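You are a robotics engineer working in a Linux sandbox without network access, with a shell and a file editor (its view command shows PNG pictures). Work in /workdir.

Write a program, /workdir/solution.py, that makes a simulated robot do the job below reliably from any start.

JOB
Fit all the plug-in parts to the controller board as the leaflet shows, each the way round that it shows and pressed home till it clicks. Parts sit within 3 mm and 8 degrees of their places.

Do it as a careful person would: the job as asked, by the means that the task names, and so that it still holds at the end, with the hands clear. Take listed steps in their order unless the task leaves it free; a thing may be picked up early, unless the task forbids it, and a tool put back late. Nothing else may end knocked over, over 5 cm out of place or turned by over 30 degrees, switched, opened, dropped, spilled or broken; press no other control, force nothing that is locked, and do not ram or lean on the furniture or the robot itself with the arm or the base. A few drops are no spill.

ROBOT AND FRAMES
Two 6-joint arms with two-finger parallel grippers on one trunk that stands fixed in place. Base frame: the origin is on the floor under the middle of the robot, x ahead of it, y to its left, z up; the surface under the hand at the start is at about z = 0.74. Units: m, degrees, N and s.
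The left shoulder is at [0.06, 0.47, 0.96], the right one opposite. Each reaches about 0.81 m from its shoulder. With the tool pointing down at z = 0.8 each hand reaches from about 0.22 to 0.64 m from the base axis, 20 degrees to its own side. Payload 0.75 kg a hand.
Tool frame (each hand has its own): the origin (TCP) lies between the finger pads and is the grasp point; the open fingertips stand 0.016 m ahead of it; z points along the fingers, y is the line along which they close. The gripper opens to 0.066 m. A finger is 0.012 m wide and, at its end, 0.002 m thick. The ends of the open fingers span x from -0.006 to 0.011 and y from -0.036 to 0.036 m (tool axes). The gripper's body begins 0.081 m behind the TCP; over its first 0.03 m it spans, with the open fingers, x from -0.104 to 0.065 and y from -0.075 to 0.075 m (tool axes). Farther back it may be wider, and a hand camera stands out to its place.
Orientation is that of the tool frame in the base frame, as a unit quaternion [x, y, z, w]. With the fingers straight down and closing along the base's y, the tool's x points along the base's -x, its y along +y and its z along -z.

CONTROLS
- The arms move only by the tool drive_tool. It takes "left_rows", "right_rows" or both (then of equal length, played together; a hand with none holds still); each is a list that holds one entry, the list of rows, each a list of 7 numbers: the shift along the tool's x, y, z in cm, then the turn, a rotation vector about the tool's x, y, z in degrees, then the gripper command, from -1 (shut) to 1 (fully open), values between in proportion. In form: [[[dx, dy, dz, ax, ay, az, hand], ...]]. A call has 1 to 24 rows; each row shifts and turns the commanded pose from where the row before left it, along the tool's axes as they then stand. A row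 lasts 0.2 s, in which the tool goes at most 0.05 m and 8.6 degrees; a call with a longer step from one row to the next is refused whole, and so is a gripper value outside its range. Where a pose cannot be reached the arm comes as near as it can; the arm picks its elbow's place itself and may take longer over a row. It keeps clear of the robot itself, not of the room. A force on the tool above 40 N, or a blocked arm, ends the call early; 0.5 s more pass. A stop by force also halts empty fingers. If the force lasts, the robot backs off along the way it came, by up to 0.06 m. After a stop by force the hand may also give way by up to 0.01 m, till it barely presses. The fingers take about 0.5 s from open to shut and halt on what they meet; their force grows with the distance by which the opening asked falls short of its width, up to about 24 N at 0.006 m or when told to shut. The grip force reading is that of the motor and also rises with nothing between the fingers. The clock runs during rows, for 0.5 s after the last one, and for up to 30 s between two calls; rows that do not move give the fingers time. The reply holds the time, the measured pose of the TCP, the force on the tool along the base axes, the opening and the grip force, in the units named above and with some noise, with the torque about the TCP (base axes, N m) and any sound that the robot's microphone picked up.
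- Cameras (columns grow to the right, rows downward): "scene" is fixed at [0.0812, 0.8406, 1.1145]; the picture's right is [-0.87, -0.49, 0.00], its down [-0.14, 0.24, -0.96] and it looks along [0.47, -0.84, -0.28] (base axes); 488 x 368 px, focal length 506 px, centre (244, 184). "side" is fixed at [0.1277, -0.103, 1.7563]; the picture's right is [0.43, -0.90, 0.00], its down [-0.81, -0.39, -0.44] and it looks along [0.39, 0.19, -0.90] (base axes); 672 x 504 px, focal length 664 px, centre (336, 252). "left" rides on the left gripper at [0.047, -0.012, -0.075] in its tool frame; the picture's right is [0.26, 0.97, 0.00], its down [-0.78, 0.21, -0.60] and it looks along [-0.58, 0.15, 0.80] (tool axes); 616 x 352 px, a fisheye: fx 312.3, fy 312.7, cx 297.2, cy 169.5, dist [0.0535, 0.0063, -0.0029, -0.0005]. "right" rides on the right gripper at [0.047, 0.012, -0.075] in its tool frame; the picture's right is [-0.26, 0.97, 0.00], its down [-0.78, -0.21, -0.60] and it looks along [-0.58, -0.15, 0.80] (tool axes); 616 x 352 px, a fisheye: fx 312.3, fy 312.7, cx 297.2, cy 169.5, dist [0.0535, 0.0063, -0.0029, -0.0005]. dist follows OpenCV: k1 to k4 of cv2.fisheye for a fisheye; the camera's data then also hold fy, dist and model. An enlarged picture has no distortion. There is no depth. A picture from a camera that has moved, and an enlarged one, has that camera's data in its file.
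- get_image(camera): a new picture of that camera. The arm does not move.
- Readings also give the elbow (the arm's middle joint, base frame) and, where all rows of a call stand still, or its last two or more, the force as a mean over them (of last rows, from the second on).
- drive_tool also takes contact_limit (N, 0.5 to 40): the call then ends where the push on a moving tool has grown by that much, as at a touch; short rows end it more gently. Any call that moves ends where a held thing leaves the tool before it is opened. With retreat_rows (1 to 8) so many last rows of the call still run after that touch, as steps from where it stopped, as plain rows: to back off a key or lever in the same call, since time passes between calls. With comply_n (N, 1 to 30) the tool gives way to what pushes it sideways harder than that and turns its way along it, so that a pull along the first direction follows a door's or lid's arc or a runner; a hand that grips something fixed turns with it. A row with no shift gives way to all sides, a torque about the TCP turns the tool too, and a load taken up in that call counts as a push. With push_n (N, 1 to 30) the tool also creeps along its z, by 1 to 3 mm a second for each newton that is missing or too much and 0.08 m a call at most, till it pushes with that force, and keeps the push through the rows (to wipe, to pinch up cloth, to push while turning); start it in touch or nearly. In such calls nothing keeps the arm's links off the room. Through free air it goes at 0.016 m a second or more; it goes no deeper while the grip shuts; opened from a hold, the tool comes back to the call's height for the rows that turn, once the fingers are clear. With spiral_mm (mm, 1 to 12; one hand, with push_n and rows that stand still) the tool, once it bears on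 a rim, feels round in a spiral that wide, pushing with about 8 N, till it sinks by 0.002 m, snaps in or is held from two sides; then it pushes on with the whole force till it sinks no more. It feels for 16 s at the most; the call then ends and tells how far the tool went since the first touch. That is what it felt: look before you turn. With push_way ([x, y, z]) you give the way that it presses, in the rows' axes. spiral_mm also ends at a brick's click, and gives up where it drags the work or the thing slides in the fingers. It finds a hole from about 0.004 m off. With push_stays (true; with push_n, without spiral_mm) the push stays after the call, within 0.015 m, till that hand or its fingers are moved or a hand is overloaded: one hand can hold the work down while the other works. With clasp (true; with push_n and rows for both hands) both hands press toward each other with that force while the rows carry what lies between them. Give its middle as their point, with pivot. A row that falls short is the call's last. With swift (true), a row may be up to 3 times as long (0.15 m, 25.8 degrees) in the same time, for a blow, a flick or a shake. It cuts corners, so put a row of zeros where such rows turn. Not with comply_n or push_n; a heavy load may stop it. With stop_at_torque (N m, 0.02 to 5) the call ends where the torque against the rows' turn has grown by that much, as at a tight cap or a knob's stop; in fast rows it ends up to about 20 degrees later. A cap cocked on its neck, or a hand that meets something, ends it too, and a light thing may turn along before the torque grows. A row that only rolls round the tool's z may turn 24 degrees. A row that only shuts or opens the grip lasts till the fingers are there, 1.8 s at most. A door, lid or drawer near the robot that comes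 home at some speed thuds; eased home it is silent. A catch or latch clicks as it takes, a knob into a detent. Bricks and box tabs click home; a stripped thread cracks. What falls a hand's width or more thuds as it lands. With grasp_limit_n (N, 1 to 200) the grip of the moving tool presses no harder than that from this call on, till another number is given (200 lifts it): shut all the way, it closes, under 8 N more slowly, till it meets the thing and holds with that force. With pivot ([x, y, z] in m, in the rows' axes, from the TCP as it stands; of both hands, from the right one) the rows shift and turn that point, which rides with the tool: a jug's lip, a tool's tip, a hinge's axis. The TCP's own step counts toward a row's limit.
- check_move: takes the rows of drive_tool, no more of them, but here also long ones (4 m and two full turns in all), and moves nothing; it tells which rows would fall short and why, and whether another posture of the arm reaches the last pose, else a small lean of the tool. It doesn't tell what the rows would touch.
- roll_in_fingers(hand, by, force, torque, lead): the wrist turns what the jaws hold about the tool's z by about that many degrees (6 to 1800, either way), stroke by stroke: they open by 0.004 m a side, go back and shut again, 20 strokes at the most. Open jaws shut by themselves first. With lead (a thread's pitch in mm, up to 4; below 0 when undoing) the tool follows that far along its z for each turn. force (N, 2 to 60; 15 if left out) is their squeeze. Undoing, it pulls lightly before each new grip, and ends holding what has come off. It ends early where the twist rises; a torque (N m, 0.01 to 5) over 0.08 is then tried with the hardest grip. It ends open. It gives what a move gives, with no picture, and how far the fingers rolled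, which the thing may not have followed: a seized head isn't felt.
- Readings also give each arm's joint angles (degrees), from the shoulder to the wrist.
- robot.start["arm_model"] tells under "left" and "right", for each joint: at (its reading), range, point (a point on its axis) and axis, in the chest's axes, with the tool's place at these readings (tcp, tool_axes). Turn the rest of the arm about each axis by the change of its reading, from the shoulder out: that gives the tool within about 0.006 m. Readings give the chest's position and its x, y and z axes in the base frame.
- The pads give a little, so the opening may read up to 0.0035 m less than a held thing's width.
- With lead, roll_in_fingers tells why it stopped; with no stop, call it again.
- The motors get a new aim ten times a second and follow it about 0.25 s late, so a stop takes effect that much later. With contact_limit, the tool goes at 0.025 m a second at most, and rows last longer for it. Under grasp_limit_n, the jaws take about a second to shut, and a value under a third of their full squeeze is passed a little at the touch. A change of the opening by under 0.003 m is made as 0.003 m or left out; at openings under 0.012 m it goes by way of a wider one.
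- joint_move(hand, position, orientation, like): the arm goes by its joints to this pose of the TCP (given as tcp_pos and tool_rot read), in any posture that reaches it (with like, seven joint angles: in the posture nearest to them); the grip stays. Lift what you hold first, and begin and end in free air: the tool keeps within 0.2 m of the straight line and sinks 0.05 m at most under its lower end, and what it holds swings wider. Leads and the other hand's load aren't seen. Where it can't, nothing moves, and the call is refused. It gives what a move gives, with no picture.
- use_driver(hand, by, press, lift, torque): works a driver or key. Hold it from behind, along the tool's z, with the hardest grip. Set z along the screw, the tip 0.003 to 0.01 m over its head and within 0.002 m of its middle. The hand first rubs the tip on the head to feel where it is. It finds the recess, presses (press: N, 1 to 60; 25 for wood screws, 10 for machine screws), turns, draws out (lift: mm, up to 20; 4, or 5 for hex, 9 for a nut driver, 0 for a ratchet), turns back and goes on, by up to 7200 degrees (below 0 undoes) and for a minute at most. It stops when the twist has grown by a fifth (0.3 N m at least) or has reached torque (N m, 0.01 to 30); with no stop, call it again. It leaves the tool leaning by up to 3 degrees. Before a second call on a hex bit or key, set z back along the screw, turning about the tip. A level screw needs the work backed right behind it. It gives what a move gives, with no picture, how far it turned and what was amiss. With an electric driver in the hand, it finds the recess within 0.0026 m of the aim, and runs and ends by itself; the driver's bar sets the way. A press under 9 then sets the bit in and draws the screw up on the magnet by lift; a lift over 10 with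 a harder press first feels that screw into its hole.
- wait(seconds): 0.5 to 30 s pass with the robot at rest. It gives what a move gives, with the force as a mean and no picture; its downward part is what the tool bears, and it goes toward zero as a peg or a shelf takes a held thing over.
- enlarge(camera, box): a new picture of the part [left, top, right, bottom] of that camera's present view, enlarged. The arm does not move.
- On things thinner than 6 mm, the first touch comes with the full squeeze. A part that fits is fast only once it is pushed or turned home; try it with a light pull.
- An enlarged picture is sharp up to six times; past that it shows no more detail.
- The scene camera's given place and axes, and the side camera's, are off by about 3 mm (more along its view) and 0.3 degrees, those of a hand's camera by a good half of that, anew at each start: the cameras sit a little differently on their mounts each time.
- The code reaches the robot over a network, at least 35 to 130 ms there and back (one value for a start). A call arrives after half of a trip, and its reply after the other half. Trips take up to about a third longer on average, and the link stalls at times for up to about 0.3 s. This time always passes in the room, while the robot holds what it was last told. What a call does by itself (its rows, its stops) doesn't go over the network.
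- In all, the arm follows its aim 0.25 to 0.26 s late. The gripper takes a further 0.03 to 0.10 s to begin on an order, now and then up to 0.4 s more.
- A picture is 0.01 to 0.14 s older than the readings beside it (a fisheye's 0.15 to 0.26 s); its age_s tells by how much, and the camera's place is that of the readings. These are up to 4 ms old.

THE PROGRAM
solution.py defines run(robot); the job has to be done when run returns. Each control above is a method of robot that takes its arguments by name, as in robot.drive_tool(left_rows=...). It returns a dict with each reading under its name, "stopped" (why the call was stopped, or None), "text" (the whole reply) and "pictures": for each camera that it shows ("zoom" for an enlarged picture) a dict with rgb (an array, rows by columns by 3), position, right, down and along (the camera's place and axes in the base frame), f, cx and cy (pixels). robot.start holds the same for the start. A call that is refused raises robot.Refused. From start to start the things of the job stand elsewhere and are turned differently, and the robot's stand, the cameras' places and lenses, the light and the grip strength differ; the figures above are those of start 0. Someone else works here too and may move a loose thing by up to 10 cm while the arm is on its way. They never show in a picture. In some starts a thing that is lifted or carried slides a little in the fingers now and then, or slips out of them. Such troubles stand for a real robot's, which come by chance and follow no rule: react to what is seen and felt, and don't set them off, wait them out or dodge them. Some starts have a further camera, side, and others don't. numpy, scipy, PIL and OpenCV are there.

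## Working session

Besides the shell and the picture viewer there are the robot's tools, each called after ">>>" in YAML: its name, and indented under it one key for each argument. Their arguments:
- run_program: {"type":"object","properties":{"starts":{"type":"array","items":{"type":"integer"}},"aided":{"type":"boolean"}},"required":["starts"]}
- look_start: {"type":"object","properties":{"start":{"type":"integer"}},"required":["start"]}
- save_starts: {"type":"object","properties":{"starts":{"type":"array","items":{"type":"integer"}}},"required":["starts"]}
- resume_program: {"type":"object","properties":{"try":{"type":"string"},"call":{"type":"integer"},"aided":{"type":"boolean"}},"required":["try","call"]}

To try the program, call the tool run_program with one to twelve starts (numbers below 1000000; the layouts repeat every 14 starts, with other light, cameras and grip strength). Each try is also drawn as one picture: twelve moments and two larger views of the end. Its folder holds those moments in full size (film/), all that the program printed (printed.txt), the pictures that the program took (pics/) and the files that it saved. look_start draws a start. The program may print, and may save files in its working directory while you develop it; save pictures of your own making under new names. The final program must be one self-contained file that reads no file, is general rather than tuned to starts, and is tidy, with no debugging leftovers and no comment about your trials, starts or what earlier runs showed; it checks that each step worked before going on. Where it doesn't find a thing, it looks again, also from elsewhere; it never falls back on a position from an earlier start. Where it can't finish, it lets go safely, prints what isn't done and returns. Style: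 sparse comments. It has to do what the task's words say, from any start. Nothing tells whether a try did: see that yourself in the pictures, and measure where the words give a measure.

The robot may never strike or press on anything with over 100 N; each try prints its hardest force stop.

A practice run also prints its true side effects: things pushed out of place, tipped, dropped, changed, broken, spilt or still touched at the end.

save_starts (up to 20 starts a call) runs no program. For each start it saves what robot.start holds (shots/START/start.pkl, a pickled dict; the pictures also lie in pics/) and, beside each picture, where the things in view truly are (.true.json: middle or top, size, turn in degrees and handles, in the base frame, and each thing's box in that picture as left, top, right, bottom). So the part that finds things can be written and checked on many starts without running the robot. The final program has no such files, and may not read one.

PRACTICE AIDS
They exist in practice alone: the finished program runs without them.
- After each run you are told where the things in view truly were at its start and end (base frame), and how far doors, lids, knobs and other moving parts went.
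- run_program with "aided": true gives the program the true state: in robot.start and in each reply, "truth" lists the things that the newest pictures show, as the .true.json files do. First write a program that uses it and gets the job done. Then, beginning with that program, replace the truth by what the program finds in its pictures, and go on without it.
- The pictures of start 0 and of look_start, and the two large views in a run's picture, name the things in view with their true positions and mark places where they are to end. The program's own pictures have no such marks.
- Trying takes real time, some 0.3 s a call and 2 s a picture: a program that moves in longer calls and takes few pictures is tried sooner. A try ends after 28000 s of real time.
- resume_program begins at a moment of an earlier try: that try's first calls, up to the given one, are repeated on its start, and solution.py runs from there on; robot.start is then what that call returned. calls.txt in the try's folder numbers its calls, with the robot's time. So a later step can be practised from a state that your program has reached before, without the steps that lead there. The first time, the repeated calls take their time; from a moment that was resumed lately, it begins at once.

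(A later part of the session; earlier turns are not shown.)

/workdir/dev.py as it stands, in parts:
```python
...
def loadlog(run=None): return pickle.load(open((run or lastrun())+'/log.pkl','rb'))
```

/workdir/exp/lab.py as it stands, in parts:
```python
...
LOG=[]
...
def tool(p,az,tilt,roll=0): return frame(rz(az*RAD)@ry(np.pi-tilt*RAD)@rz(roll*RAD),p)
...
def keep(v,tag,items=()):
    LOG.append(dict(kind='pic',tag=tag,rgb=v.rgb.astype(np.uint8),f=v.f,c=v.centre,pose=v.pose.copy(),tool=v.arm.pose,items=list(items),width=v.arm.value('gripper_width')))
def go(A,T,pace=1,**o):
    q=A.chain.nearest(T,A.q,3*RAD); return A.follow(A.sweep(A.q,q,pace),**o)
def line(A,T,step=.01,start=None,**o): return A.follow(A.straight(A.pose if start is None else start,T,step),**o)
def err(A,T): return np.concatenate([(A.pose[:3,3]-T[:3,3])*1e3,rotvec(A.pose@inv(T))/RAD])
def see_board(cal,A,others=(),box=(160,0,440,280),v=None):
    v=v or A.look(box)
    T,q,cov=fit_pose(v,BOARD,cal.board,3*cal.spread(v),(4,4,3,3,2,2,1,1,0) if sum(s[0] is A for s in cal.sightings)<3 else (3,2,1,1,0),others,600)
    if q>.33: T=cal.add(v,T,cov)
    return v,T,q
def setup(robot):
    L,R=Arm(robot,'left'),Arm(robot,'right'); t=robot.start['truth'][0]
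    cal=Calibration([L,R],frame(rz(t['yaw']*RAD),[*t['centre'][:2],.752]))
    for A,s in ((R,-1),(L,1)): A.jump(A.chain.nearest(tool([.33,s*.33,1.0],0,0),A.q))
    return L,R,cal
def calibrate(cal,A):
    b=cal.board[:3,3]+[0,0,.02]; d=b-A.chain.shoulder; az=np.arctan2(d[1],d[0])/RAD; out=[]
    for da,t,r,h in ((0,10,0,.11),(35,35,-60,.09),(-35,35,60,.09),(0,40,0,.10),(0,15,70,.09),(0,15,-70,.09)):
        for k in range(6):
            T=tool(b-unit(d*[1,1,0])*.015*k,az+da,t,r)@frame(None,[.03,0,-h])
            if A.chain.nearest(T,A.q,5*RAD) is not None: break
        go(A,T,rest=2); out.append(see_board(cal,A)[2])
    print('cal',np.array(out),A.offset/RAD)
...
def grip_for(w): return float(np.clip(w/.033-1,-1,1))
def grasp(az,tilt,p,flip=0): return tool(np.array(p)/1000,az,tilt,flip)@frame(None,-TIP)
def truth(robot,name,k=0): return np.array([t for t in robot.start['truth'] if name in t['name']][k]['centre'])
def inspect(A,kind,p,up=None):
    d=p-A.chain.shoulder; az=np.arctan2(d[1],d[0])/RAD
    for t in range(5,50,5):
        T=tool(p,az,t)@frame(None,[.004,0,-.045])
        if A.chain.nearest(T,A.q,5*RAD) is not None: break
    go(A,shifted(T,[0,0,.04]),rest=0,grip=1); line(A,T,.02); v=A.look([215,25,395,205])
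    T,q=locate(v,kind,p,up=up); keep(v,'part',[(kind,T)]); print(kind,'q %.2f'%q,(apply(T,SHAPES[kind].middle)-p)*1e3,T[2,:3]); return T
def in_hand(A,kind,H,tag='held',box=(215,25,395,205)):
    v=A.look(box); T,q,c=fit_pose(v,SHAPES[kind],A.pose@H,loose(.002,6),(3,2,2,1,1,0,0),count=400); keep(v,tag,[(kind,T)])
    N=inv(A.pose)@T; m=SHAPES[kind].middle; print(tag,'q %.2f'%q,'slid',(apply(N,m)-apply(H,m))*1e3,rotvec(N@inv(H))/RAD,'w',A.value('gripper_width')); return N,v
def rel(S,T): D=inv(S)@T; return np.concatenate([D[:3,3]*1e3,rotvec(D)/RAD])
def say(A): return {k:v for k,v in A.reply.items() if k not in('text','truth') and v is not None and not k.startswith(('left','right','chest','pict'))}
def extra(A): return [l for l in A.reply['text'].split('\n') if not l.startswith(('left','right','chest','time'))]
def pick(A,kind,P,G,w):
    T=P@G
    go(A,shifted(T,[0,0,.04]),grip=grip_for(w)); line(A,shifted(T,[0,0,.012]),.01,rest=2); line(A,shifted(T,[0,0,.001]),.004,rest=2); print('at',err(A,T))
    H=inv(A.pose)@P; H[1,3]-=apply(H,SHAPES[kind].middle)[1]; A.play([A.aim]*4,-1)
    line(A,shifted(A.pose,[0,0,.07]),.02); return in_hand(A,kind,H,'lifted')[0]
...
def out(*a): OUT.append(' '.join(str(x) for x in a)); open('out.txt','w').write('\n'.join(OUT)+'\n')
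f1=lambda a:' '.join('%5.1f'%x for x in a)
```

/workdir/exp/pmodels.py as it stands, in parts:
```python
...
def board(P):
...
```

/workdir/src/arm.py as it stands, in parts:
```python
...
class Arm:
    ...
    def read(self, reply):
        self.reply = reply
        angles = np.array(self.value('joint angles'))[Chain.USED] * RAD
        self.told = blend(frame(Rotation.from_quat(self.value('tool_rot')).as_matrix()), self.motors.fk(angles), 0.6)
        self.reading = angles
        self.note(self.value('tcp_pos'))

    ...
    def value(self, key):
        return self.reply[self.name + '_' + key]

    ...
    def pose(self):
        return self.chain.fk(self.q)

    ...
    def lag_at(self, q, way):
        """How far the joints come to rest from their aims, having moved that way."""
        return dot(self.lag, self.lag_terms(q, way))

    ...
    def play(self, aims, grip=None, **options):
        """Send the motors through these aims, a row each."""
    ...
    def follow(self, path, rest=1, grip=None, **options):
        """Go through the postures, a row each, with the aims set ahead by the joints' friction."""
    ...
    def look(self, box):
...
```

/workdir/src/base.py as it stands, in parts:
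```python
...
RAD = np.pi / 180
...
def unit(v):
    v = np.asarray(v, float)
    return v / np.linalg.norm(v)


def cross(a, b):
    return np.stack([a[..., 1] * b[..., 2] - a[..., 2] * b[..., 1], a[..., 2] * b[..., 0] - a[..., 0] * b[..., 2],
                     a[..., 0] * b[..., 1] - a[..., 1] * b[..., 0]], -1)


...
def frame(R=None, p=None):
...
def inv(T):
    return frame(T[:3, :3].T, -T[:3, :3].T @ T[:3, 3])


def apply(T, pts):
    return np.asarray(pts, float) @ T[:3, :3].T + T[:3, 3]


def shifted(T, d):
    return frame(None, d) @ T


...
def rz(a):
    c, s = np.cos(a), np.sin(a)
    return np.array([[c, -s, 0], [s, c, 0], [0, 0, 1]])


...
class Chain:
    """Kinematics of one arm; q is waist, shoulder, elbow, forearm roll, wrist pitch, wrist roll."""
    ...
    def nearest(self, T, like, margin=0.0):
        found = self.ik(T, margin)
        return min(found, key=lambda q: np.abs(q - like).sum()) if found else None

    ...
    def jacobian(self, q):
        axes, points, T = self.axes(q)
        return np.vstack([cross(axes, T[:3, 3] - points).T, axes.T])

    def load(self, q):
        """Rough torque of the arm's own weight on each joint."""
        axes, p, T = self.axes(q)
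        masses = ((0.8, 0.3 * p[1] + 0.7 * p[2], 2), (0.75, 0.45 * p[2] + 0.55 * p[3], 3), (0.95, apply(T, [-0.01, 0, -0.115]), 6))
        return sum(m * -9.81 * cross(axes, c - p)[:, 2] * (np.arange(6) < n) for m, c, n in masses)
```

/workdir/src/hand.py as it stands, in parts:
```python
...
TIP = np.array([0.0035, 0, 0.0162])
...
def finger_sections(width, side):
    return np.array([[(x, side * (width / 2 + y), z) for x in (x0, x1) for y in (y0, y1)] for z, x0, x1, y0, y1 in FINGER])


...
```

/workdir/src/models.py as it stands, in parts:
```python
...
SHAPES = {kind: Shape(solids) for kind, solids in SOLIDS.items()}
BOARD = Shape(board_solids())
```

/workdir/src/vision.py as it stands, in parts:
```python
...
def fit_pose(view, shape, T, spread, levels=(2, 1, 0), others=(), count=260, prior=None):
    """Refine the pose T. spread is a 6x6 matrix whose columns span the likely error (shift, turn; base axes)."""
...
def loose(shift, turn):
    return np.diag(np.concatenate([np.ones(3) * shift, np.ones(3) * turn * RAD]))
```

```bash
cd /workdir && cat src/models.py src/search.py exp/lab.py exp/e11.py dev.py mk.sh tmp/show.py
```

```text
# ---------------------------------------------------------------- the parts and the board (mm)

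def pin_rows(n, length):
    solids = []
    for x in (9.5, -9.5):
        solids.append(box(x, 0, 6, 3.35, length, 9.5, 'black', 0.2, 0.7))
        solids += [box(x, (k - (n - 1) / 2) * 2.54, 0, 0.8, 0.8, 6, 'gold', 0, 0.25) for k in range(n)]
    return solids


def crosswise(solids):
    return [((a[1], a[0], a[2]), (b[1], b[0], b[2]), *rest) for a, b, *rest in solids]


def driver_solids(paint):
    return [box(0, 0, 9.5, 23, 30, 11.1, paint, 0.25), box(0, -2.05, 11.1, 8.9, 13.9, 13.6, 'black', 0.25),
            disc(0, 11.05, 11.1, 5.3, 14.6, 'white', 0.25)] + pin_rows(11, 27.8)


DRIVER_PAINTS = ('red', 'purple', 'blue', 'yellow')
SOLIDS = {paint + ' driver': driver_solids(paint) for paint in DRIVER_PAINTS}
SOLIDS.update({
    'heat sink': [box(0, 0, 1.8, 14, 14, 4.8, 'metal', 0.15)] + [box(x, 0, 0, 2, 14, 1.8, 'metal', 0.15) for x in (6, -6)] +
                 [box(k * 3.18, 0, 4.8, 1.28, 14, 16.7, 'metal', 0.15) for k in range(-2, 3)],
    'processor': [box(0, 0, 9.5, 51, 23, 11.1, 'teal', 0.25), box(2.95, 0, 11.1, 9.85, 9.8, 12.3, 'black', 0.25),
                  box(-22.55, 0, 11.1, 7.4, 7.8, 14.5, 'metal', 0.4), box(16, 0, 11.1, 4.1, 4.1, 13.1, 'white', 0.25)] +
                 crosswise(pin_rows(19, 48.4)),
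    'regulator': [box(0, 0, 9.5, 23, 25, 11.1, 'white', 0.25), box(0, -3.7, 11.1, 10.6, 11, 17.4, 'black', 1.2),
                  disc(0, 7.65, 11.1, 6.6, 18.5, 'metal', 0.5)] + pin_rows(9, 22.7),
    'relay': [box(0, 0, 7, 22, 16, 29, 'orange', 0.9)] + [box(x, 0, 0, 0.8, 9.4, 7, 'metal', 0.1, 0.6) for x in (7.5, -7.5)],
    'plug': [box(0, 0, 7, 22, 12, 21, 'green', 0.8), box(0, 0, 0, 19.6, 7.5, 7.8, 'green', 0.8)] +
            [box((k - 1.5) * 5.08, -6.02, 11.1, 3, 0.04, 15.1, 'black') for k in range(4)] +
            [disc((k - 1.5) * 5.08, 0, 21, 3.4, 21.04, 'metal') for k in range(4)],
    'knob': [disc(0, 0, 0, 18, 15.8, 'black', 0.5), disc(0, 0, -0.04, 6.4, 0, 'hole', 0, 2)],
    'stand': [box(0, 0, 0, 30, 16, 9, 'pink', 0.3), box(0, 0, 9, 16, 2.1, 9.04, 'black')],
})
SOLIDS.update({paint + ' fuse': [box(0, 0, 7, 19, 5, 19.2, paint, 0.7)] +
               [box(x, 0, 0, 5.6, 0.7, 7, 'metal', 0.1, 0.6) for x in (4.6, -4.6)] for paint in ('red', 'blue')})
PCB = 21.6


def board_solids():
    def patch(x, y, sx, sy, paint, layer=1):
        return [box(x, y, PCB, sx, sy, PCB + 0.02 * layer, paint)]

    def socket(x, y, sx, sy, top, slot, paint='black', inside='black', weight=2):
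        return [box(x, y, PCB, sx, sy, top, paint, 0.2), box(x, y, top, *slot, top + 0.04, inside, 0, weight)]

    solids = [box(0, 0, 0, 230, 155, 11.2, 'slate', 0.8, 0.3), box(0, 0, PCB - 1.6, 210, 135, PCB, 'pcb', 0.2)]
    for k, paint in enumerate(DRIVER_PAINTS):
        x = -80 + 40 * k
        solids += patch(x, 6, 29.2, 35.3, paint) + [disc(x, 17.26, PCB, 6.2, PCB + 0.04, 'white')]
        solids += socket(x, 53, 23.2, 11.3, 31.5, (20, 7.9), 'green', 'pcb', 1)
        for s in (9.5, -9.5):
            solids += socket(x + s, 6, 4.16, 29.5, 30.05, (1.4, 26.7))
    solids += patch(-66, -43, 58.1, 29.1, 'teal') + patch(-98.5, -43, 6.2, 9.3, 'white')
    solids += patch(-2, -43, 29.3, 30.4, 'white') + patch(-2, -47, 11, 11, 'black', 2) + [disc(-2, -35.5, PCB, 6.5, PCB + 0.04, 'grey')]
    for s in (1, -1):
        solids += socket(-66, -43 + s * 9.5, 49.85, 4.16, 30.05, (46.9, 1.4))
        solids += socket(-2 + s * 9.5, -43, 4.16, 24.4, 30.05, (1.4, 21.7))
        solids += socket(84 + s * 7.5, -43, 9.4, 17.4, 32.5, (1.6, 9.5))
    for y, paint in ((50, 'red'), (10, 'blue')):
        solids += patch(84, y, 30.2, 16.3, paint) + socket(84, y, 21, 7.4, 31.5, (14.7, 1.4))
    return solids + [box(42, -43, PCB, 13.9, 13.9, 28.6, 'metal', 0.4), disc(42, -43, 28.6, 6, 40.6, 'metal', 0.6)]


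SHAPES = {kind: Shape(solids) for kind, solids in SOLIDS.items()}
BOARD = Shape(board_solids())


# ---------------------------------------------------------------- finding a part's pose from scratch

def facing(d):
    """Camera axes that look along d."""
    right = unit(np.cross(d, Z if abs(d[2]) < 0.9 else X))
    return np.stack([right, np.cross(d, right), d], 1)


def paint_odds(tints, paint):
    ground = np.max([likeness(tints, PAINT_NAMES.index(n)) for n in ('mat', 'table', 'wood')], 0)
    like = likeness(tints, paint)
    return like / (like + 0.7 * ground + 0.1)


def body_points(shape, eye, pitch):
    """Seen surface points with their paints, and points of a ring around the silhouette."""
    R = facing(unit(shape.middle - eye))
    n = int((np.linalg.norm(shape.size) * 0.55 + 0.003) / pitch)
    grid = np.stack(np.meshgrid(np.arange(-n, n + 1), np.arange(-n, n + 1)), -1) * pitch
    pts = (shape.middle + grid @ R[:, :2].T).reshape(-1, 3)
    depth = shape.hits(eye, pts - eye)
    first, hit = depth.argmin(1), np.isfinite(depth.min(1))
    mask = hit.reshape(grid.shape[:2]).astype(np.uint8)
    away = cv2.distanceTransform(1 - mask, cv2.DIST_L2, 3).ravel() * pitch
    ring = (away > 0.0013) & (away < 0.0013 + 1.3 * pitch)
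    return eye + (pts[hit] - eye) * depth.min(1)[hit, None], shape.paint[first[hit]], pts[ring]


class Finder:
    """Outlines of a shape from all sides, to be tried against a picture."""
    SIDES, TURNS, SCALE, SIZE, RANGE = 260, 30, 1500, 144, 0.13

    def __init__(self, shape):
        self.shape = shape
        self.paints = sorted(set(shape.paint))
        self.main = shape.paint[0]
        rng = np.random.default_rng(0)
        index, axes = [], []
        for i in range(self.SIDES):
            h = 1 - (2 * i + 1) / self.SIDES
            R = facing(np.array([np.sqrt(1 - h * h) * np.cos(i * 2.39996), np.sqrt(1 - h * h) * np.sin(i * 2.39996), h]))
            eye = shape.middle - self.RANGE * R[:, 2]

            def flat(p):
                c = (p - eye) @ R
                return (c[:, 0] + 1j * c[:, 1]) / c[:, 2] * self.RANGE * self.SCALE

            o = shape.outline(eye, 0.0012)
            pick = self.choose(o['weight'], 72)
            edge = flat(o['pts'][pick])
            run = flat(o['pts'][pick] + 1e-4 * units(shape.e1 - shape.e0)[o['e'][pick]]) - edge
            body, paint, ring = body_points(shape, eye, 0.0013)
            pick = rng.permutation(len(body))[np.arange(44) % len(body)]
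            ring = ring[self.choose(np.ones(len(ring)), 24)]
            spots = np.concatenate([edge, flat(body[pick]), flat(ring)])
            for k in range(self.TURNS):
                a = 2 * np.pi * k / self.TURNS
                layer = np.concatenate([np.round((np.angle(run) + a + np.pi / 2) / np.pi * 8) % 8,
                                        8 + np.searchsorted(self.paints, paint[pick]), np.full(24, 8 + len(self.paints))])
                z = spots * np.exp(1j * a) + (1 + 1j) * self.SIZE / 2
                index.append(((layer * self.SIZE + np.round(z.imag)) * self.SIZE + np.round(z.real)).astype(np.int32))
                axes.append(rz(a) @ R.T)
        self.index, self.axes = np.array(index), np.array(axes, np.float32)

    @staticmethod
    def choose(weights, n):
        total = np.cumsum(weights)
        return np.searchsorted(total, (np.arange(n) + 0.5) / n * total[-1])

    def guesses(self, view, point, allowed=None):
        """Scores and poses of all orientations, for a part whose middle lies near the point."""
        eye = view.pose[:3, 3]
        R = facing(unit(point - eye))
        grid = (np.stack(np.meshgrid(np.arange(self.SIZE), np.arange(self.SIZE)), -1) - self.SIZE / 2) / self.SCALE
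        uv = view.project(point + grid @ R[:, :2].T)
        level = int(np.clip(np.log2(view.f / np.linalg.norm(point - eye) / self.SCALE), 0, 3))
        rgb = view.sample(uv, level)
        seen = view.inside(uv)
        gx, gy = cv2.Sobel(rgb, -1, 1, 0) / 4, cv2.Sobel(rgb, -1, 0, 1) / 4
        xx, xy, yy = dot(gx, gx), dot(gx, gy), dot(gy, gy)
        jump = (xx + yy) / (rgb.mean(2) + 50) ** 2
        jump, angle = seen * jump / (jump + 0.15 ** 2), 0.5 * np.arctan2(2 * xy, xx - yy)
        layers = [cv2.GaussianBlur(cv2.dilate((jump * np.cos(angle - k * np.pi / 8) ** 8).astype(np.float32),
                                              np.ones((3, 3))), (0, 0), 0.8) for k in range(8)]
        tints = tint(rgb)
        layers += [np.where(seen, paint_odds(tints, p), 0.4) for p in self.paints]
        layers.append(1 - layers[8 + self.paints.index(self.main)])
        flat = (np.clip(layers, 0, 1) * 255).astype(np.uint8).ravel()
        moves = np.array([(x, y) for x in range(-10, 11, 2) for y in range(-10, 11, 2) if x * x + y * y <= 100])
        table = np.stack([np.roll(flat, -(y * self.SIZE + x)) for x, y in moves], 1)
        axes = R.astype(np.float32) @ self.axes
        use = np.arange(len(axes)) if allowed is None else np.flatnonzero(allowed(axes))
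        score = np.concatenate([table[self.index[use[k:k + 500]]].sum(1, dtype=np.uint16) for k in range(0, len(use), 500)])
        middles = point + moves[score.argmax(1)] / self.SCALE @ R[:, :2].T
        return score.max(1) / 255 / self.index.shape[1], axes[use], middles


def colour_match(view, shape, T):
    """How well the paints of the shape at T agree with the picture, inside and around it."""
    body, paint, ring = body_points(shape, apply(inv(T), view.pose[:3, 3]), 0.0009)
    uv, around = view.project(apply(T, body)), view.project(apply(T, ring))
    ok, free = view.inside(uv), view.inside(around)
    if ok.sum() < 10 or free.sum() < 5:
        return 0.0
    inner = paint_odds(tint(view.sample(uv[ok][None], 1)[0]), paint[ok]).mean()
    leak = paint_odds(tint(view.sample(around[free][None], 1)[0]), shape.paint[0]).mean()
    return inner - 0.6 * leak
import pickle, time
np.set_printoptions(precision=2,suppress=True,linewidth=200)
LOG=[]
def save(): pickle.dump(LOG,open('log.pkl','wb'))
def tool(p,az,tilt,roll=0): return frame(rz(az*RAD)@ry(np.pi-tilt*RAD)@rz(roll*RAD),p)
_play=Arm.play
def _p(s,aims,grip=None,**o):
    a0=s.aim.copy(); q0=s.reading.copy(); r=_play(s,aims,grip,**o)
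    LOG.append(dict(kind='move',h=s.name,aims=np.array(aims),a0=a0,q0=q0,q=s.reading.copy(),pose=s.pose,o=o,r={k:v for k,v in s.reply.items() if k!='truth'})); return r
Arm.play=_p
def keep(v,tag,items=()):
    LOG.append(dict(kind='pic',tag=tag,rgb=v.rgb.astype(np.uint8),f=v.f,c=v.centre,pose=v.pose.copy(),tool=v.arm.pose,items=list(items),width=v.arm.value('gripper_width')))
def go(A,T,pace=1,**o):
    q=A.chain.nearest(T,A.q,3*RAD); return A.follow(A.sweep(A.q,q,pace),**o)
def line(A,T,step=.01,start=None,**o): return A.follow(A.straight(A.pose if start is None else start,T,step),**o)
def err(A,T): return np.concatenate([(A.pose[:3,3]-T[:3,3])*1e3,rotvec(A.pose@inv(T))/RAD])
def see_board(cal,A,others=(),box=(160,0,440,280),v=None):
    v=v or A.look(box)
    T,q,cov=fit_pose(v,BOARD,cal.board,3*cal.spread(v),(4,4,3,3,2,2,1,1,0) if sum(s[0] is A for s in cal.sightings)<3 else (3,2,1,1,0),others,600)
    if q>.33: T=cal.add(v,T,cov)
    return v,T,q
def setup(robot):
    L,R=Arm(robot,'left'),Arm(robot,'right'); t=robot.start['truth'][0]
    cal=Calibration([L,R],frame(rz(t['yaw']*RAD),[*t['centre'][:2],.752]))
    for A,s in ((R,-1),(L,1)): A.jump(A.chain.nearest(tool([.33,s*.33,1.0],0,0),A.q))
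    return L,R,cal
def calibrate(cal,A):
    b=cal.board[:3,3]+[0,0,.02]; d=b-A.chain.shoulder; az=np.arctan2(d[1],d[0])/RAD; out=[]
    for da,t,r,h in ((0,10,0,.11),(35,35,-60,.09),(-35,35,60,.09),(0,40,0,.10),(0,15,70,.09),(0,15,-70,.09)):
        for k in range(6):
            T=tool(b-unit(d*[1,1,0])*.015*k,az+da,t,r)@frame(None,[.03,0,-h])
            if A.chain.nearest(T,A.q,5*RAD) is not None: break
        go(A,T,rest=2); out.append(see_board(cal,A)[2])
    print('cal',np.array(out),A.offset/RAD)
FINDERS={}
def locate(v,kind,p,K=8,up=None,others=()):
    if kind not in FINDERS: FINDERS[kind]=Finder(SHAPES[kind])
    f=FINDERS[kind]; sc,ax,mid=f.guesses(v,p,None if up is None else lambda ax:ax[:,2,:]@up>.9); out=[]; used=[]
    for i in np.argsort(-sc)[:400]:
        if any(np.trace(ax[i].T@u)>1+2*np.cos(22*RAD) for u in used): continue
        used.append(ax[i]); R=rot(rotvec(ax[i].astype(float)))
        T,q,_=fit_pose(v,f.shape,frame(R,mid[i]-R@f.shape.middle),loose(.006,15),(2,2,1,1,0),others,count=140)
        out.append((q+.5*colour_match(v,f.shape,T),q,T))
        if len(used)>=K: break
    _,q,T=max(out,key=lambda o:o[0]); T,q,_=fit_pose(v,f.shape,T,loose(.003,5),(1,0,0),others,count=400)
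    return T,q
def run(robot):
    import traceback
    try: main(robot)
    except Exception: print(traceback.format_exc()[-700:])
    finally: save()
def grip_for(w): return float(np.clip(w/.033-1,-1,1))
def grasp(az,tilt,p,flip=0): return tool(np.array(p)/1000,az,tilt,flip)@frame(None,-TIP)
def truth(robot,name,k=0): return np.array([t for t in robot.start['truth'] if name in t['name']][k]['centre'])
def inspect(A,kind,p,up=None):
    d=p-A.chain.shoulder; az=np.arctan2(d[1],d[0])/RAD
    for t in range(5,50,5):
        T=tool(p,az,t)@frame(None,[.004,0,-.045])
        if A.chain.nearest(T,A.q,5*RAD) is not None: break
    go(A,shifted(T,[0,0,.04]),rest=0,grip=1); line(A,T,.02); v=A.look([215,25,395,205])
    T,q=locate(v,kind,p,up=up); keep(v,'part',[(kind,T)]); print(kind,'q %.2f'%q,(apply(T,SHAPES[kind].middle)-p)*1e3,T[2,:3]); return T
def in_hand(A,kind,H,tag='held',box=(215,25,395,205)):
    v=A.look(box); T,q,c=fit_pose(v,SHAPES[kind],A.pose@H,loose(.002,6),(3,2,2,1,1,0,0),count=400); keep(v,tag,[(kind,T)])
    N=inv(A.pose)@T; m=SHAPES[kind].middle; print(tag,'q %.2f'%q,'slid',(apply(N,m)-apply(H,m))*1e3,rotvec(N@inv(H))/RAD,'w',A.value('gripper_width')); return N,v
def rel(S,T): D=inv(S)@T; return np.concatenate([D[:3,3]*1e3,rotvec(D)/RAD])
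def say(A): return {k:v for k,v in A.reply.items() if k not in('text','truth') and v is not None and not k.startswith(('left','right','chest','pict'))}
def extra(A): return [l for l in A.reply['text'].split('\n') if not l.startswith(('left','right','chest','time'))]
def pick(A,kind,P,G,w):
    T=P@G
    go(A,shifted(T,[0,0,.04]),grip=grip_for(w)); line(A,shifted(T,[0,0,.012]),.01,rest=2); line(A,shifted(T,[0,0,.001]),.004,rest=2); print('at',err(A,T))
    H=inv(A.pose)@P; H[1,3]-=apply(H,SHAPES[kind].middle)[1]; A.play([A.aim]*4,-1)
    line(A,shifted(A.pose,[0,0,.07]),.02); return in_hand(A,kind,H,'lifted')[0]
def raw(A,rows,**o):
    A.read(A.robot.drive_tool(**{A.name+'_rows':[rows]},**o)); A.aim=A.reading.copy()
OUT=[]
def out(*a): OUT.append(' '.join(str(x) for x in a)); open('out.txt','w').write('\n'.join(OUT)+'\n')
f1=lambda a:' '.join('%5.1f'%x for x in a)
def enter(A,S,H,depth,pre):
    "S: seat pose; depth: seat to rim"
    at=lambda d:shifted(S@inv(H),d)
    line(A,at([0,0,depth+.010]),.006,rest=1); bias=np.zeros(3)
    line(A,at([0,0,depth+.003]),.003,start=at([0,0,depth+.010]),rest=1); s='  '
    z=depth-pre
    for k in range(14):
        e=(A.pose@H)[:3,3]-S[:3,3]; s+='(%.1f %.1f %.1f %.0f)'%(*rel(S,A.pose@H)[:3],A.value('ft_force')[2])
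        if e[2]<depth-.0012: break
        bias[:2]-=.7*e[:2]
        if k and e[2]>depth+.0001: z-=.0015
        goal=at(bias+[0,0,z])
        A.follow([A.chain.nearest(goal,A.q)],rest=1)
    out(s); return bias
def main(robot):
    L,R,cal=setup(robot); calibrate(cal,L); A=L
    kind='blue driver'; P=inspect(A,kind,truth(robot,kind),Z)
    S=cal.board@frame(None,[0,.006,.02405])
    H=pick(A,kind,P,grasp(90,35,[0,0,7.5]),.036)
    go(A,shifted(S@inv(H),[0,0,.05]))
    for k in range(8):
        line(A,shifted(S@inv(H),[0,0,.02]),.01,rest=2); see_board(cal,A,[(SHAPES[kind],A.pose@H)])
        v=A.look((215,25,395,205)); T,q,c=fit_pose(v,SHAPES[kind],A.pose@H,loose(.002,6),(3,2,2,1,1,0,0),count=400); H=inv(A.pose)@T
        bias=enter(A,S,H,.006,(.002,.004)[k%2])
        if k<7: line(A,shifted(S@inv(H),[0,0,.012]),.003,rest=1)
    for z in (2,-2,-6,-10,-15,-20,-25,-30):
        A.follow([A.chain.nearest(shifted(S@inv(H),bias+[0,0,z/1000]),A.q)],rest=1); out(z,f1(rel(S,A.pose@H)),A.value('ft_force'),extra(A),say(A))
        if extra(A): break
    H,v=in_hand(A,kind,H,'down'); print(rel(S,A.pose@H))
exec(open('/workdir/src/base.py').read())
import json, pickle, glob
from PIL import Image
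np.set_printoptions(precision=4,suppress=True,linewidth=200)
def loadpic(f):
    p={k:(np.array(v) if isinstance(v,list) else v) for k,v in json.load(open(f[:-4]+'.json')).items()}
    p['rgb']=np.array(Image.open(f).convert('RGB')); return p
def camT(p):
    R=np.stack([p['right'],p['down'],p['along']],1); u,_,v=np.linalg.svd(R)
    return frame(u@v,p['position'])
def proj(p,pts,T=None):
    c=apply(inv(camT(p) if T is None else T),pts)
    return np.stack([p['cx']+p['f']*c[...,0]/c[...,2],p['cy']+p['f']*c[...,1]/c[...,2]],-1)
def back(p,uv,z,T=None):
    T=camT(p) if T is None else T; uv=np.array(uv,float)
    d=np.stack([(uv[...,0]-p['cx'])/p['f'],(uv[...,1]-p['cy'])/p['f'],np.ones(uv.shape[:-1])],-1)@T[:3,:3].T
    return T[:3,3]+d*((z-T[2,3])/d[...,2])[...,None]
def tri(obs):
    A=np.zeros((3,3));b=np.zeros(3)
    for p,uv in obs:
        T=camT(p); d=unit(T[:3,:3]@[(uv[0]-p['cx'])/p['f'],(uv[1]-p['cy'])/p['f'],1]); M=np.eye(3)-np.outer(d,d); A+=M;b+=M@T[:3,3]
    return np.linalg.solve(A,b)
def lastrun(): return sorted(glob.glob('/workdir/runs/*'))[-1]
exec(open('/workdir/src/vision.py').read())
def mkview(p,gain=1): return View(p['rgb']*np.asarray(gain,np.float32),p['f'],p['cx']-.5,p['cy']-.5,camT(p))
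def draw(view,items,up=1):
    im=np.clip(view.rgb,0,255).astype(np.uint8).copy()
    if up!=1: im=cv2.resize(im,None,fx=up,fy=up,interpolation=cv2.INTER_CUBIC)
    for sh,T,*c in items:
        o=sh.outline(apply(inv(T),view.pose[:3,3]),0.0004 if sh.size.max()<.1 else .0007)
        for u,v in (view.project(apply(T,o['pts']))+.5)*up:
            if 0<=u<im.shape[1] and 0<=v<im.shape[0]: im[int(v),int(u)]=c[0] if c else (255,255,0)
    return im
def sheet(ims,cols,out,scale=1):
    if scale!=1: ims=[cv2.resize(i,None,fx=scale,fy=scale,interpolation=cv2.INTER_AREA) for i in ims]
    h=max(i.shape[0] for i in ims);w=max(i.shape[1] for i in ims)
    W=np.zeros((h*((len(ims)+cols-1)//cols),w*cols,3),np.uint8)
    for k,i in enumerate(ims): W[k//cols*h:k//cols*h+i.shape[0],k%cols*w:k%cols*w+i.shape[1]]=i
    Image.fromarray(W).save(out)
def label(im,t): cv2.putText(im,t,(3,14),0,0.45,(0,0,0),3); cv2.putText(im,t,(3,14),0,0.45,(255,255,255),1); return im
for _f in ('models','search','hand','arm'): exec(open('/workdir/src/%s.py'%_f).read())
def lview(l): return View(l['rgb'],l['f'],*l['c'],l['pose'])
def loadlog(run=None): return pickle.load(open((run or lastrun())+'/log.pkl','rb'))
#!/bin/bash
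cd /workdir; cat src/base.py src/vision.py src/models.py src/search.py src/hand.py src/arm.py "$@" > /workdir/solution.py && python3 -m py_compile /workdir/solution.py
exec(open('dev.py').read())
import sys
run=sys.argv[1] if len(sys.argv)>1 and sys.argv[1]!='-' else None
P=[l for l in loadlog(run) if l['kind']=='pic']
if len(sys.argv)>2: P=eval('P['+sys.argv[2]+']')
ims=[]
for l in P:
    v=lview(l); im=draw(v,[(BOARD if k=='board' else SHAPES[k],T) for k,T in l['items']]); m=finger_mask(v,l['tool'],l['width'])
    im[cv2.morphologyEx(m,cv2.MORPH_GRADIENT,np.ones((2,2)))>0]=(255,0,255); ims.append(label(im,l['tag']))
c=4 if len(ims)<13 else 6
sheet(ims,c,'tmp/a.png',float(sys.argv[3]) if len(sys.argv)>3 else 2.5/c)
```

```bash
cd /workdir && cat mont.py; ls start0/pics shots/0 shots/0/pics 2>/dev/null | head -40; ls runs
```

```text
import sys
from PIL import Image
out,cols,scale=sys.argv[1],int(sys.argv[2]),float(sys.argv[3])
ims=[Image.open(f).convert('RGB') for f in sys.argv[4:]]
ims=[i.resize((int(i.width*scale),int(i.height*scale)),Image.LANCZOS) if scale!=1 else i for i in ims]
w=max(i.width for i in ims);h=max(i.height for i in ims)
W=Image.new('RGB',(w*cols,h*((len(ims)+cols-1)//cols)))
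for k,i in enumerate(ims): W.paste(i,(k%cols*w,k//cols*h))
W.save(out)
shots/0:
pics
start.pkl

shots/0/pics:
000_left.json
000_left.png
000_left.true.json
000_right.json
000_right.png
000_right.true.json
000_scene.json
000_scene.png
000_scene.true.json
000_side.json
000_side.png
000_side.true.json

start0/pics:
000_left.json
000_left.png
000_right.json
000_right.png
000_scene.json
000_scene.png
000_side.json
000_side.png
002_start0
003_start2
005_start0
006_start0
007_start4
008_start1
008_start2
008_start7
008_start8
009_start0
010_start0
010_start4
010_start8
011_start0
011_start8
012_start0
013_start0
014_start0
015_start0
016_start0
017_start0
018_start0
019_start0
```

View /workdir/start0/pics/000_side.png

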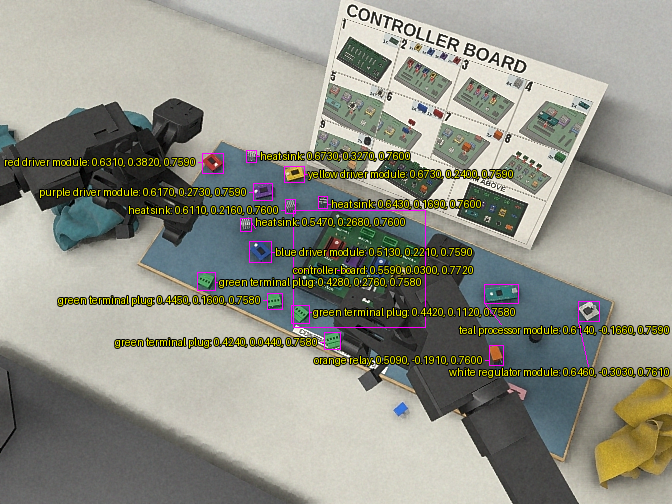

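```bash
cd /workdir && head -5 runs/019_start0/calls.txt; tail -12 runs/019_start0/calls.txt; cat runs/019_start0/out.txt | cut -c1-330; ls runs/019_start0; python3 -c "
import pickle
s=pickle.load(open('shots/0/start.pkl','rb'));print([k for k in s]); print(s['text'][-600:])"
```

```text
1 1.9 s joint_move
2 3.2 s joint_move
3 6.2 s drive_tool
4 6.3 s enlarge
5 10.8 s drive_tool
181 209.1 s drive_tool
182 210.3 s drive_tool
183 211.3 s drive_tool
184 212.4 s drive_tool
185 213.4 s drive_tool
186 214.5 s drive_tool
187 215.5 s drive_tool
188 216.5 s drive_tool
189 217.6 s drive_tool
190 218.7 s drive_tool
191 219.8 s drive_tool
192 220.0 s enlarge
  (0.7 -0.0 10.8 1)(0.0 1.2 7.1 2)(0.1 1.0 6.6 3)(0.1 1.2 6.0 7)(0.3 0.7 6.3 -0)(0.0 0.2 5.7 4)(0.0 0.1 5.7 4)(0.0 0.1 5.7 5)(-0.0 0.3 5.3 6)(0.1 0.3 5.3 6)(0.1 0.3 5.3 6)(0.1 0.2 5.3 6)(0.1 0.2 5.3 5)(0.1 0.2 5.3 5)
  (2.0 -0.4 12.1 1)(0.0 0.2 6.6 4)(0.1 1.1 5.9 5)(0.2 1.2 5.8 7)(0.1 0.8 5.8 5)(-0.0 0.8 5.9 3)(0.1 0.8 6.0 2)(-0.0 -0.1 5.8 -1)(-0.1 0.0 5.3 4)(0.1 0.2 5.3 4)(0.0 0.2 5.4 0)(0.0 0.1 5.4 1)(0.0 0.1 5.4 -0)(0.1 0.1 5.4 1)
  (2.7 -0.3 11.3 2)(0.1 0.7 6.1 4)(0.1 0.6 6.1 0)(0.1 0.6 6.2 -0)(0.0 0.4 6.3 -1)(0.0 0.8 5.6 7)(-0.0 0.7 5.8 3)(-0.1 -0.3 5.6 2)(-0.1 -0.3 5.5 2)(0.0 -0.2 5.5 4)(-0.0 -0.2 5.4 4)(-0.0 -0.2 5.5 5)(-0.0 -0.2 5.5 5)(-0.0 -0.1 5.5 5)
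  (0.7 -1.8 8.2 1)(0.5 0.8 5.5 9)(0.4 0.6 5.8 0)(0.4 0.6 5.7 4)(0.5 0.6 5.6 5)(0.4 0.5 5.7 -0)(0.4 0.5 5.8 -1)(0.3 0.5 5.8 0)(0.3 0.4 5.8 -2)(0.3 0.4 5.9 -2)(0.2 -0.9 6.5 -2)(0.2 -0.9 6.3 4)(0.3 -0.2 5.5 5)(0.3 0.2 5.1 7)
  (-0.0 -0.5 8.7 1)(0.2 0.2 6.2 3)(0.4 0.6 5.7 7)(0.5 0.6 5.9 4)(0.5 0.4 6.0 -1)(0.5 0.5 5.9 3)(0.5 0.5 5.8 6)(0.4 0.2 5.7 2)(0.2 0.3 5.7 0)(0.2 0.2 5.7 0)(0.2 -1.1 6.1 -1)(0.2 -1.2 6.1 5)(0.2 -1.1 6.1 3)(0.3 -0.7 5.6 4)
  (0.8 -1.1 9.3 2)(0.1 -0.3 5.8 3)(0.2 -0.1 5.7 4)(0.2 0.0 5.7 4)(0.2 0.1 5.6 5)(0.2 0.3 5.4 3)(0.2 0.2 5.3 3)(0.3 0.3 5.3 6)(0.2 0.2 5.4 3)(0.3 0.3 5.3 5)(0.3 0.3 5.3 5)(0.3 0.3 5.2 4)(0.3 0.3 5.2 6)(0.3 0.3 5.2 7)
  (0.1 -1.9 7.7 2)(0.1 -0.1 6.6 3)(0.3 0.9 5.7 4)(0.3 0.9 5.6 6)(0.3 0.9 5.7 4)(0.3 0.8 5.9 -0)(0.3 0.6 5.6 4)(0.2 0.2 5.5 4)(0.1 0.0 5.2 3)(0.1 0.2 5.2 5)(0.1 -0.1 5.3 2)(0.2 0.0 5.1 6)(0.1 -0.1 5.2 1)(0.1 -0.1 5.1 3)
  (-1.5 -2.1 6.2 1)(0.1 0.7 5.3 6)(0.2 0.7 5.2 5)(0.2 0.8 5.3 6)(0.2 0.7 5.3 5)(0.2 0.7 5.4 -1)(0.2 0.7 5.3 3)(0.3 0.6 5.3 2)(0.2 0.6 5.3 3)(0.2 0.6 5.3 3)(0.2 -0.2 5.8 -2)(0.2 -0.6 6.0 -0)(0.2 -0.7 5.8 2)(-0.1 -1.0 6.1 3)
2  -0.1  -0.9   6.0   0.2  -0.0  -0.1 [-5.2, 5.1, 3.6] [] {'time': 213.4}
-2   0.2   0.1   5.2   0.3  -0.2   0.3 [-6.4, 5.4, 5.5] [] {'time': 214.5}
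-6   0.3   0.5   4.8   0.4  -0.1   0.3 [-6.6, 5.8, 11.5] [] {'time': 215.5}
-10   0.2   0.6   4.7   0.5  -0.0   0.3 [-8.6, 6.0, 13.3] [] {'time': 216.5}
-15   0.7   0.9   3.5   1.0  -0.0   0.3 [-12.4, 8.2, 18.3] [] {'time': 217.6}
-20   0.7   1.4   1.9   1.2   0.0   0.3 [-17.8, 12.8, 22.4] [] {'time': 218.7}
-25   0.5   1.3   0.8   1.1   0.1   0.2 [-2.2, -0.1, 5.3] ['stops so far: 1, the hardest at 40 N', 'stopped in row 2 (left hand): the force on the tool passed its limit at 40 N (the readings are from after the stop); the commanded pose is now the measured one'] {'stopped': 'stopped in row 2 (left hand): the force on the tool pas
calls.txt
film
film.png
log.pkl
out.txt
pics
printed.txt
solution.py
['stopped', 'text', 'time', 'left_tcp_pos', 'left_tool_rot', 'left_ft_force', 'left_torque', 'left_gripper_width', 'left_finger_force', 'left_joint angles', 'left_elbow', 'right_tcp_pos', 'right_tool_rot', 'right_ft_force', 'right_torque', 'right_gripper_width', 'right_finger_force', 'right_joint angles', 'right_elbow', 'chest position', 'chest axes', 'pictures', 'arm_model']
.3, -0.1, -0.5]
left_torque: [0.02, -0.05, -0.02]
left_gripper_width: 0.066
left_finger_force: 0.0
left_joint angles: [30.3, 5.7, 0.0, 92.8, 0.0, 82.8, 30.1]
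left_elbow: [0.137, 0.425, 1.2529]
right_tcp_pos: [0.3452, -0.0706, 1.0294]
right_tool_rot: [-0.004, 1.0, -0.01, -0.007]
right_ft_force: [0.2, -0.2, 0.5]
right_torque: [0.01, -0.01, -0.01]
right_gripper_width: 0.066
right_finger_force: 0.1
right_joint angles: [54.5, 29.0, 0.0, 54.1, 0.0, 98.2, 54.0]
right_elbow: [0.1751, -0.3091, 1.193]
chest position: [0.0001, -0.0001, 0.96]
chest axes: [[1.0, 0.0, 0.0], [0.0, 1.0, 0.0], [0.0, 0.0, 1.0]]
```

```bash
cd /workdir && cat > tmp/k.py <<'E'
exec(open('dev.py').read())
s=pickle.load(open('shots/0/start.pkl','rb'))
for h in ('left',):
  C=Chain(s['arm_model'][h],np.array(s['chest position']))
  D=[];T=[];G=[]
  for run in ('019_start0','018_start0','016_start0','015_start0'):
    for l in loadlog('runs/'+run):
        if l['kind']=='move' and l['h']==h and not l['r']['stopped'] and not l['o']:
            r=l['r']; w=np.array(r[h+'_ft_force']+r[h+'_torque'])
            J=C.jacobian(l['q']); T.append(J.T@w); D.append(l['q']-l['aims'][-1]); G.append(C.load(l['q']))
  D,T,G=map(np.array,(D,T,G)); print(len(D))
  for j in range(6):
    A=np.stack([T[:,j],G[:,j],np.ones(len(D))],1); c,*_=np.linalg.lstsq(A,D[:,j],rcond=None)
    print(j,'K',1/c[0],'load',c[1]/RAD,'const',c[2]/RAD,'res deg',np.std(D[:,j]-A@c)/RAD,'sdT',T[:,j].std(),'sdD',D[:,j].std()/RAD)
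E
python3 tmp/k.py
```

```text
229
0 K 361.77338231163003 load 0.0 const 0.012457773308259746 res deg 0.25577496920099085 sdT 0.5444695808597472 sdD 0.2699194154120734
1 K 272.56632343614694 load 0.1661715176961483 const -0.42508697329647915 res deg 0.6412987223078065 sdT 2.1003430361302917 sdD 0.7696491881106806
2 K 230.92989679888433 load -0.04904807935023315 const 0.6199626306323386 res deg 0.36837731199702906 sdT 1.4474804171621973 sdD 0.5162277618927146
3 K 112.82180302500068 load 0.47246593959933975 const 0.03124020454445793 res deg 0.2397104086494547 sdT 0.2351829191323496 sdD 0.26947715020038787
4 K 341.77076707320725 load 0.7652206367519697 const -0.004690890967560124 res deg 0.34291719094919937 sdT 0.9757914792928614 sdD 0.3873074611634049
5 K 20.252457769191597 load -5.834283212320809 const -0.03358497643886824 res deg 0.2912834998709368 sdT 0.04210857302825655 sdD 0.3231391470327303
```

```bash
cd /workdir && cat >> exp/lab.py <<'E'
STIFF=np.array([360,270,230,110,300,20.])
def lean(A,T,F,at,way=None,rows=2,grip=None):
    q=A.chain.nearest(T,A.q); J=A.chain.jacobian(q); F=np.array(F,float)
    tau=J.T@np.concatenate([F,np.cross(at-T[:3,3],F)])
    v=np.linalg.solve(J,np.concatenate([unit(F) if way is None else way,np.zeros(3)])); w=np.clip(v/np.abs(v).max()*4,-1,1)
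    aim=q-A.offset-A.lag_at(q,w)+tau/STIFF
    return A.play([A.aim+(aim-A.aim)*(i+1)/rows for i in range(rows)]+[aim],grip)
def enter(A,S,H,depth,pre=.003,sunk=.0005):
    at=lambda d:shifted(S@inv(H),d)
    line(A,at([0,0,depth+.010]),.006,rest=1); bias=np.zeros(3)
    line(A,at([0,0,depth+.003]),.003,start=at([0,0,depth+.010]),rest=1); s='  '
    z=depth-pre
    for k in range(14):
        e=(A.pose@H)[:3,3]-S[:3,3]; s+='(%.1f %.1f %.1f %.0f)'%(*rel(S,A.pose@H)[:3],A.value('ft_force')[2])
        if k and e[2]<depth-sunk and np.hypot(*e[:2])<.0005: break
        bias[:2]-=.7*e[:2]
        if k and e[2]>depth+.0001: z-=.0015
        A.follow([A.chain.nearest(at(bias+[0,0,z]),A.q)],rest=1)
    out(s); return bias
def shove(A,S,H,forces,top=.012):
    for F in forces:
        z=max(rel(S,A.pose@H)[2]/1000-.002,0)
        ok=lean(A,shifted(S@inv(H),[0,0,z]),[0,0,-F],apply(S,[0,0,top])); out(F,f1(rel(S,A.pose@H)),A.value('ft_force'),extra(A),say(A))
        if not ok or [l for l in extra(A) if 'stops so far' not in l]: break
def unload(A): A.follow([A.q],rest=1)
def release(A,w,back=.03):
    unload(A); A.play([A.aim]*3,grip_for(w)); line(A,shifted(A.pose,[0,0,back]),.01,rest=2)
def check(A,cal,kind,S,others=(),tag='check'):
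    v,_,_=see_board(cal,A,[(SHAPES[kind],S)]+list(others)); v=A.look((215,25,395,205))
    T,q,c=fit_pose(v,SHAPES[kind],S,loose(.003,5),(3,2,2,1,1,0,0),[(BOARD,cal.board)],count=400); keep(v,tag,[(kind,T)]); out(tag,kind,'q %.2f'%q,f1(rel(S,T))); return T
def poke(A,p,az,tilt,forces):
    T=tool(p,az,tilt)@frame(None,-TIP); low=min(apply(T,finger_sections(0,1)[0])[:,2]); T=shifted(T,[0,0,p[2]-low])
    line(A,shifted(T,[0,0,.02]),.02,grip=-1,rest=3); line(A,shifted(T,[0,0,.004]),.005)
    for F in forces:
        ok=lean(A,T,[0,0,-F],p); out('poke',F,f1(err(A,T)),A.value('ft_force'),extra(A),say(A))
        if not ok: break
    line(A,shifted(T,[0,0,.03]),.01,grip=0.5,rest=2)
E
cat > exp/e12.py <<'E'
def main(robot):
    L,R,cal=setup(robot); calibrate(cal,L); A=L
    kind='blue driver'; P=inspect(A,kind,truth(robot,kind),Z)
    S=cal.board@frame(None,[0,.006,.02405])
    H=pick(A,kind,P,grasp(90,35,[0,0,7.5]),.036)
    go(A,shifted(S@inv(H),[0,0,.05]))
    line(A,shifted(S@inv(H),[0,0,.02]),.01,rest=2); see_board(cal,A,[(SHAPES[kind],A.pose@H)])
    H,v=in_hand(A,kind,H)
    enter(A,S,H,.006)
    shove(A,S,H,(4,8,12,16,20,24,28))
    H,v=in_hand(A,kind,H,'down'); out('down',f1(rel(S,A.pose@H)))
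    release(A,.034); T=check(A,cal,kind,S)
    poke(A,apply(T,[0,-.001,.0136]),0,35,(5,10,15,20,25,30,35)); T=check(A,cal,kind,S)
    k2='heat sink'; c=[t['centre'] for t in robot.start['truth'] if 'heatsink' in t['name']]; c=np.array(min(c,key=lambda p:p[0]))
    P=inspect(A,k2,c,Z); 
    if P[0,1]<0: P=P@frame(rz(np.pi))
    S2=T@frame(None,[0,-.00205,.0118])
    H=pick(A,k2,P,grasp(90,35,[0,0,7]),.028)
    go(A,shifted(S2@inv(H),[0,0,.05]))
    line(A,shifted(S2@inv(H),[0,0,.02]),.01,rest=2); see_board(cal,A,[(SHAPES[k2],A.pose@H),(SHAPES[kind],T)])
    H,v=in_hand(A,k2,H)
    enter(A,S2,H,.0018)
    shove(A,S2,H,(4,8,12,16,20,24))
    H,v=in_hand(A,k2,H,'down'); out('down',f1(rel(S2,A.pose@H)))
    release(A,.026); U=check(A,cal,k2,S2,[(SHAPES[kind],T)])
    poke(A,apply(U,[0,0,.0167]),0,35,(5,10,15,20,25)); U=check(A,cal,k2,S2)
E
./mk.sh exp/lab.py exp/e12.py
```

```text
(no output)
```

>>> run_program:
  starts: [0]
  aided: true

```text
start 0: the program ran to its end; ended at 36 s after 18 calls; force stops 0; side effects: none; picture: runs/020_start0/film.png
truly, at the start (base frame, m): controller board middle [0.559, 0.03, 0.772], turned -90.0 degrees; red driver module middle [0.631, 0.382, 0.759], turned 159.0 degrees; heat sink middle [0.547, 0.268, 0.76], turned 129.0 degrees; green terminal plug middle [0.445, 0.16, 0.758], turned -56.0 degrees; purple driver module middle [0.617, 0.273, 0.759], turned 42.0 degrees; heat sink middle [0.673, 0.327, 0.76], turned 122.0 degrees; green terminal plug middle [0.424, 0.044, 0.758], turned 131.0 degrees; blue driver module middle [0.513, 0.221, 0.759], turned -23.0 degrees; heat sink middle [0.611, 0.216, 0.76], turned 135.0 degrees; green terminal plug middle [0.442, 0.112, 0.758], turned 76.0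 degrees; yellow driver module middle [0.673, 0.24, 0.759], turned 44.0 degrees; heat sink middle [0.643, 0.169, 0.76], turned -150.0 degrees; green terminal plug middle [0.428, 0.276, 0.758], turned -90.0 degrees; teal processor module middle [0.614, -0.166, 0.759], turned 124.0 degrees; white regulator module middle [0.646, -0.303, 0.761], turned -125.0 degrees; orange relay middle [0.509, -0.191, 0.76], turned 132.0 degrees
truly, at the end (base frame, m): controller board middle [0.559, 0.03, 0.772], turned -90.0 degrees; red driver module middle [0.631, 0.382, 0.759], turned 159.0 degrees; heat sink middle [0.547, 0.268, 0.76], turned 130.0 degrees; green terminal plug middle [0.445, 0.16, 0.758], turned -56.0 degrees; purple driver module middle [0.617, 0.273, 0.759], turned 42.0 degrees; heat sink middle [0.673, 0.327, 0.76], turned 122.0 degrees; green terminal plug middle [0.424, 0.044, 0.758], turned 131.0 degrees; blue driver module middle [0.465, 0.302, 0.759], turned -41.0 degrees; heat sink middle [0.611, 0.216, 0.76], turned 135.0 degrees; green terminal plug middle [0.442, 0.112, 0.758], turned 76.0 degrees; yellow driver module middle [0.673, 0.24, 0.759], turned 44.0 degrees; heat sink middle [0.643, 0.169, 0.76], turned -150.0 degrees; green terminal plug middle [0.428, 0.276, 0.758], turned -90.0 degrees; teal processor module middle [0.614, -0.166, 0.759], turned 124.0 degrees; white regulator module middle [0.646, -0.303, 0.761], turned -125.0 degrees; orange relay middle [0.509, -0.191, 0.76], turned 132.0 degrees
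cal [0.57 0.53 0.53 0.49 0.57 0.54] [ 0.21  0.07 -0.11 -1.66  0.83 -0.93]
blue driver q 0.00 [3.77 4.48 1.26] [-0.39  0.08  0.92]
  H=pick(A,kind,P,grasp(90,35,[0,0,7.5]),.036)
  File "solution.py", line 874, in pick
    go(A,shifted(T,[0,0,.04]),grip=grip_for(w)); line(A,shifted(T,[0,0,.012]),.01,rest=2); line(A,shifted(T,[0,0,.001]),.004,rest=2); print('at',err(A,T))
    ~~^^^^^^^^^^^^^^^^^^^^^^^^^^^^^^^^^^^^^^^^^
  File "solution.py", line 818, in go
    q=A.chain.nearest(T,A.q,3*RAD); return A.follow(A.sweep(A.q,q,pace),**o)
                                                    ~~~~~~~^^^^^^^^^^^^
  File "solution.py", line 733, in sweep
    poses = [self.chain.fk(a + (b - a) * t) for t in np.linspace(0, 1, 7)]
                                ~~^~~
TypeError: unsupported operand type(s) for -: 'NoneType' and 'float'
```

```bash
cd /workdir && cat >> exp/lab.py <<'E'
NAMES={'heat sink':'heatsink','processor':'processor','regulator':'regulator','relay':'relay','plug':'plug'}
def fetch(robot,A,kind,up=Z,key=lambda p:p[0]):
    for k in range(3):
        tr=robot.start['truth'] if k==0 else robot.get_image(camera='side')['truth']
        c=[t['centre'] for t in tr if NAMES.get(kind,kind) in t['name'] and t['centre'][2]<.77]
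        if c:
            T=inspect(A,kind,np.array(min(c,key=key)),up)
            if LOG[-1]['q']>.3: return T
        line(A,shifted(A.pose,[-.1,0,.15]),.04)
E
sed -i "s/T,q=locate(v,kind,p,up=up); keep(v,'part',\[(kind,T)\]);/T,q=locate(v,kind,p,up=up); keep(v,'part',[(kind,T)]); LOG[-1]['q']=q;/" exp/lab.py
sed -i "s/P=inspect(A,kind,truth(robot,kind),Z)/P=fetch(robot,A,kind)/; s/P=inspect(A,k2,c,Z); /P=fetch(robot,A,k2)/" exp/e12.py; ./mk.sh exp/lab.py exp/e12.py
```

```text
(no output)
```

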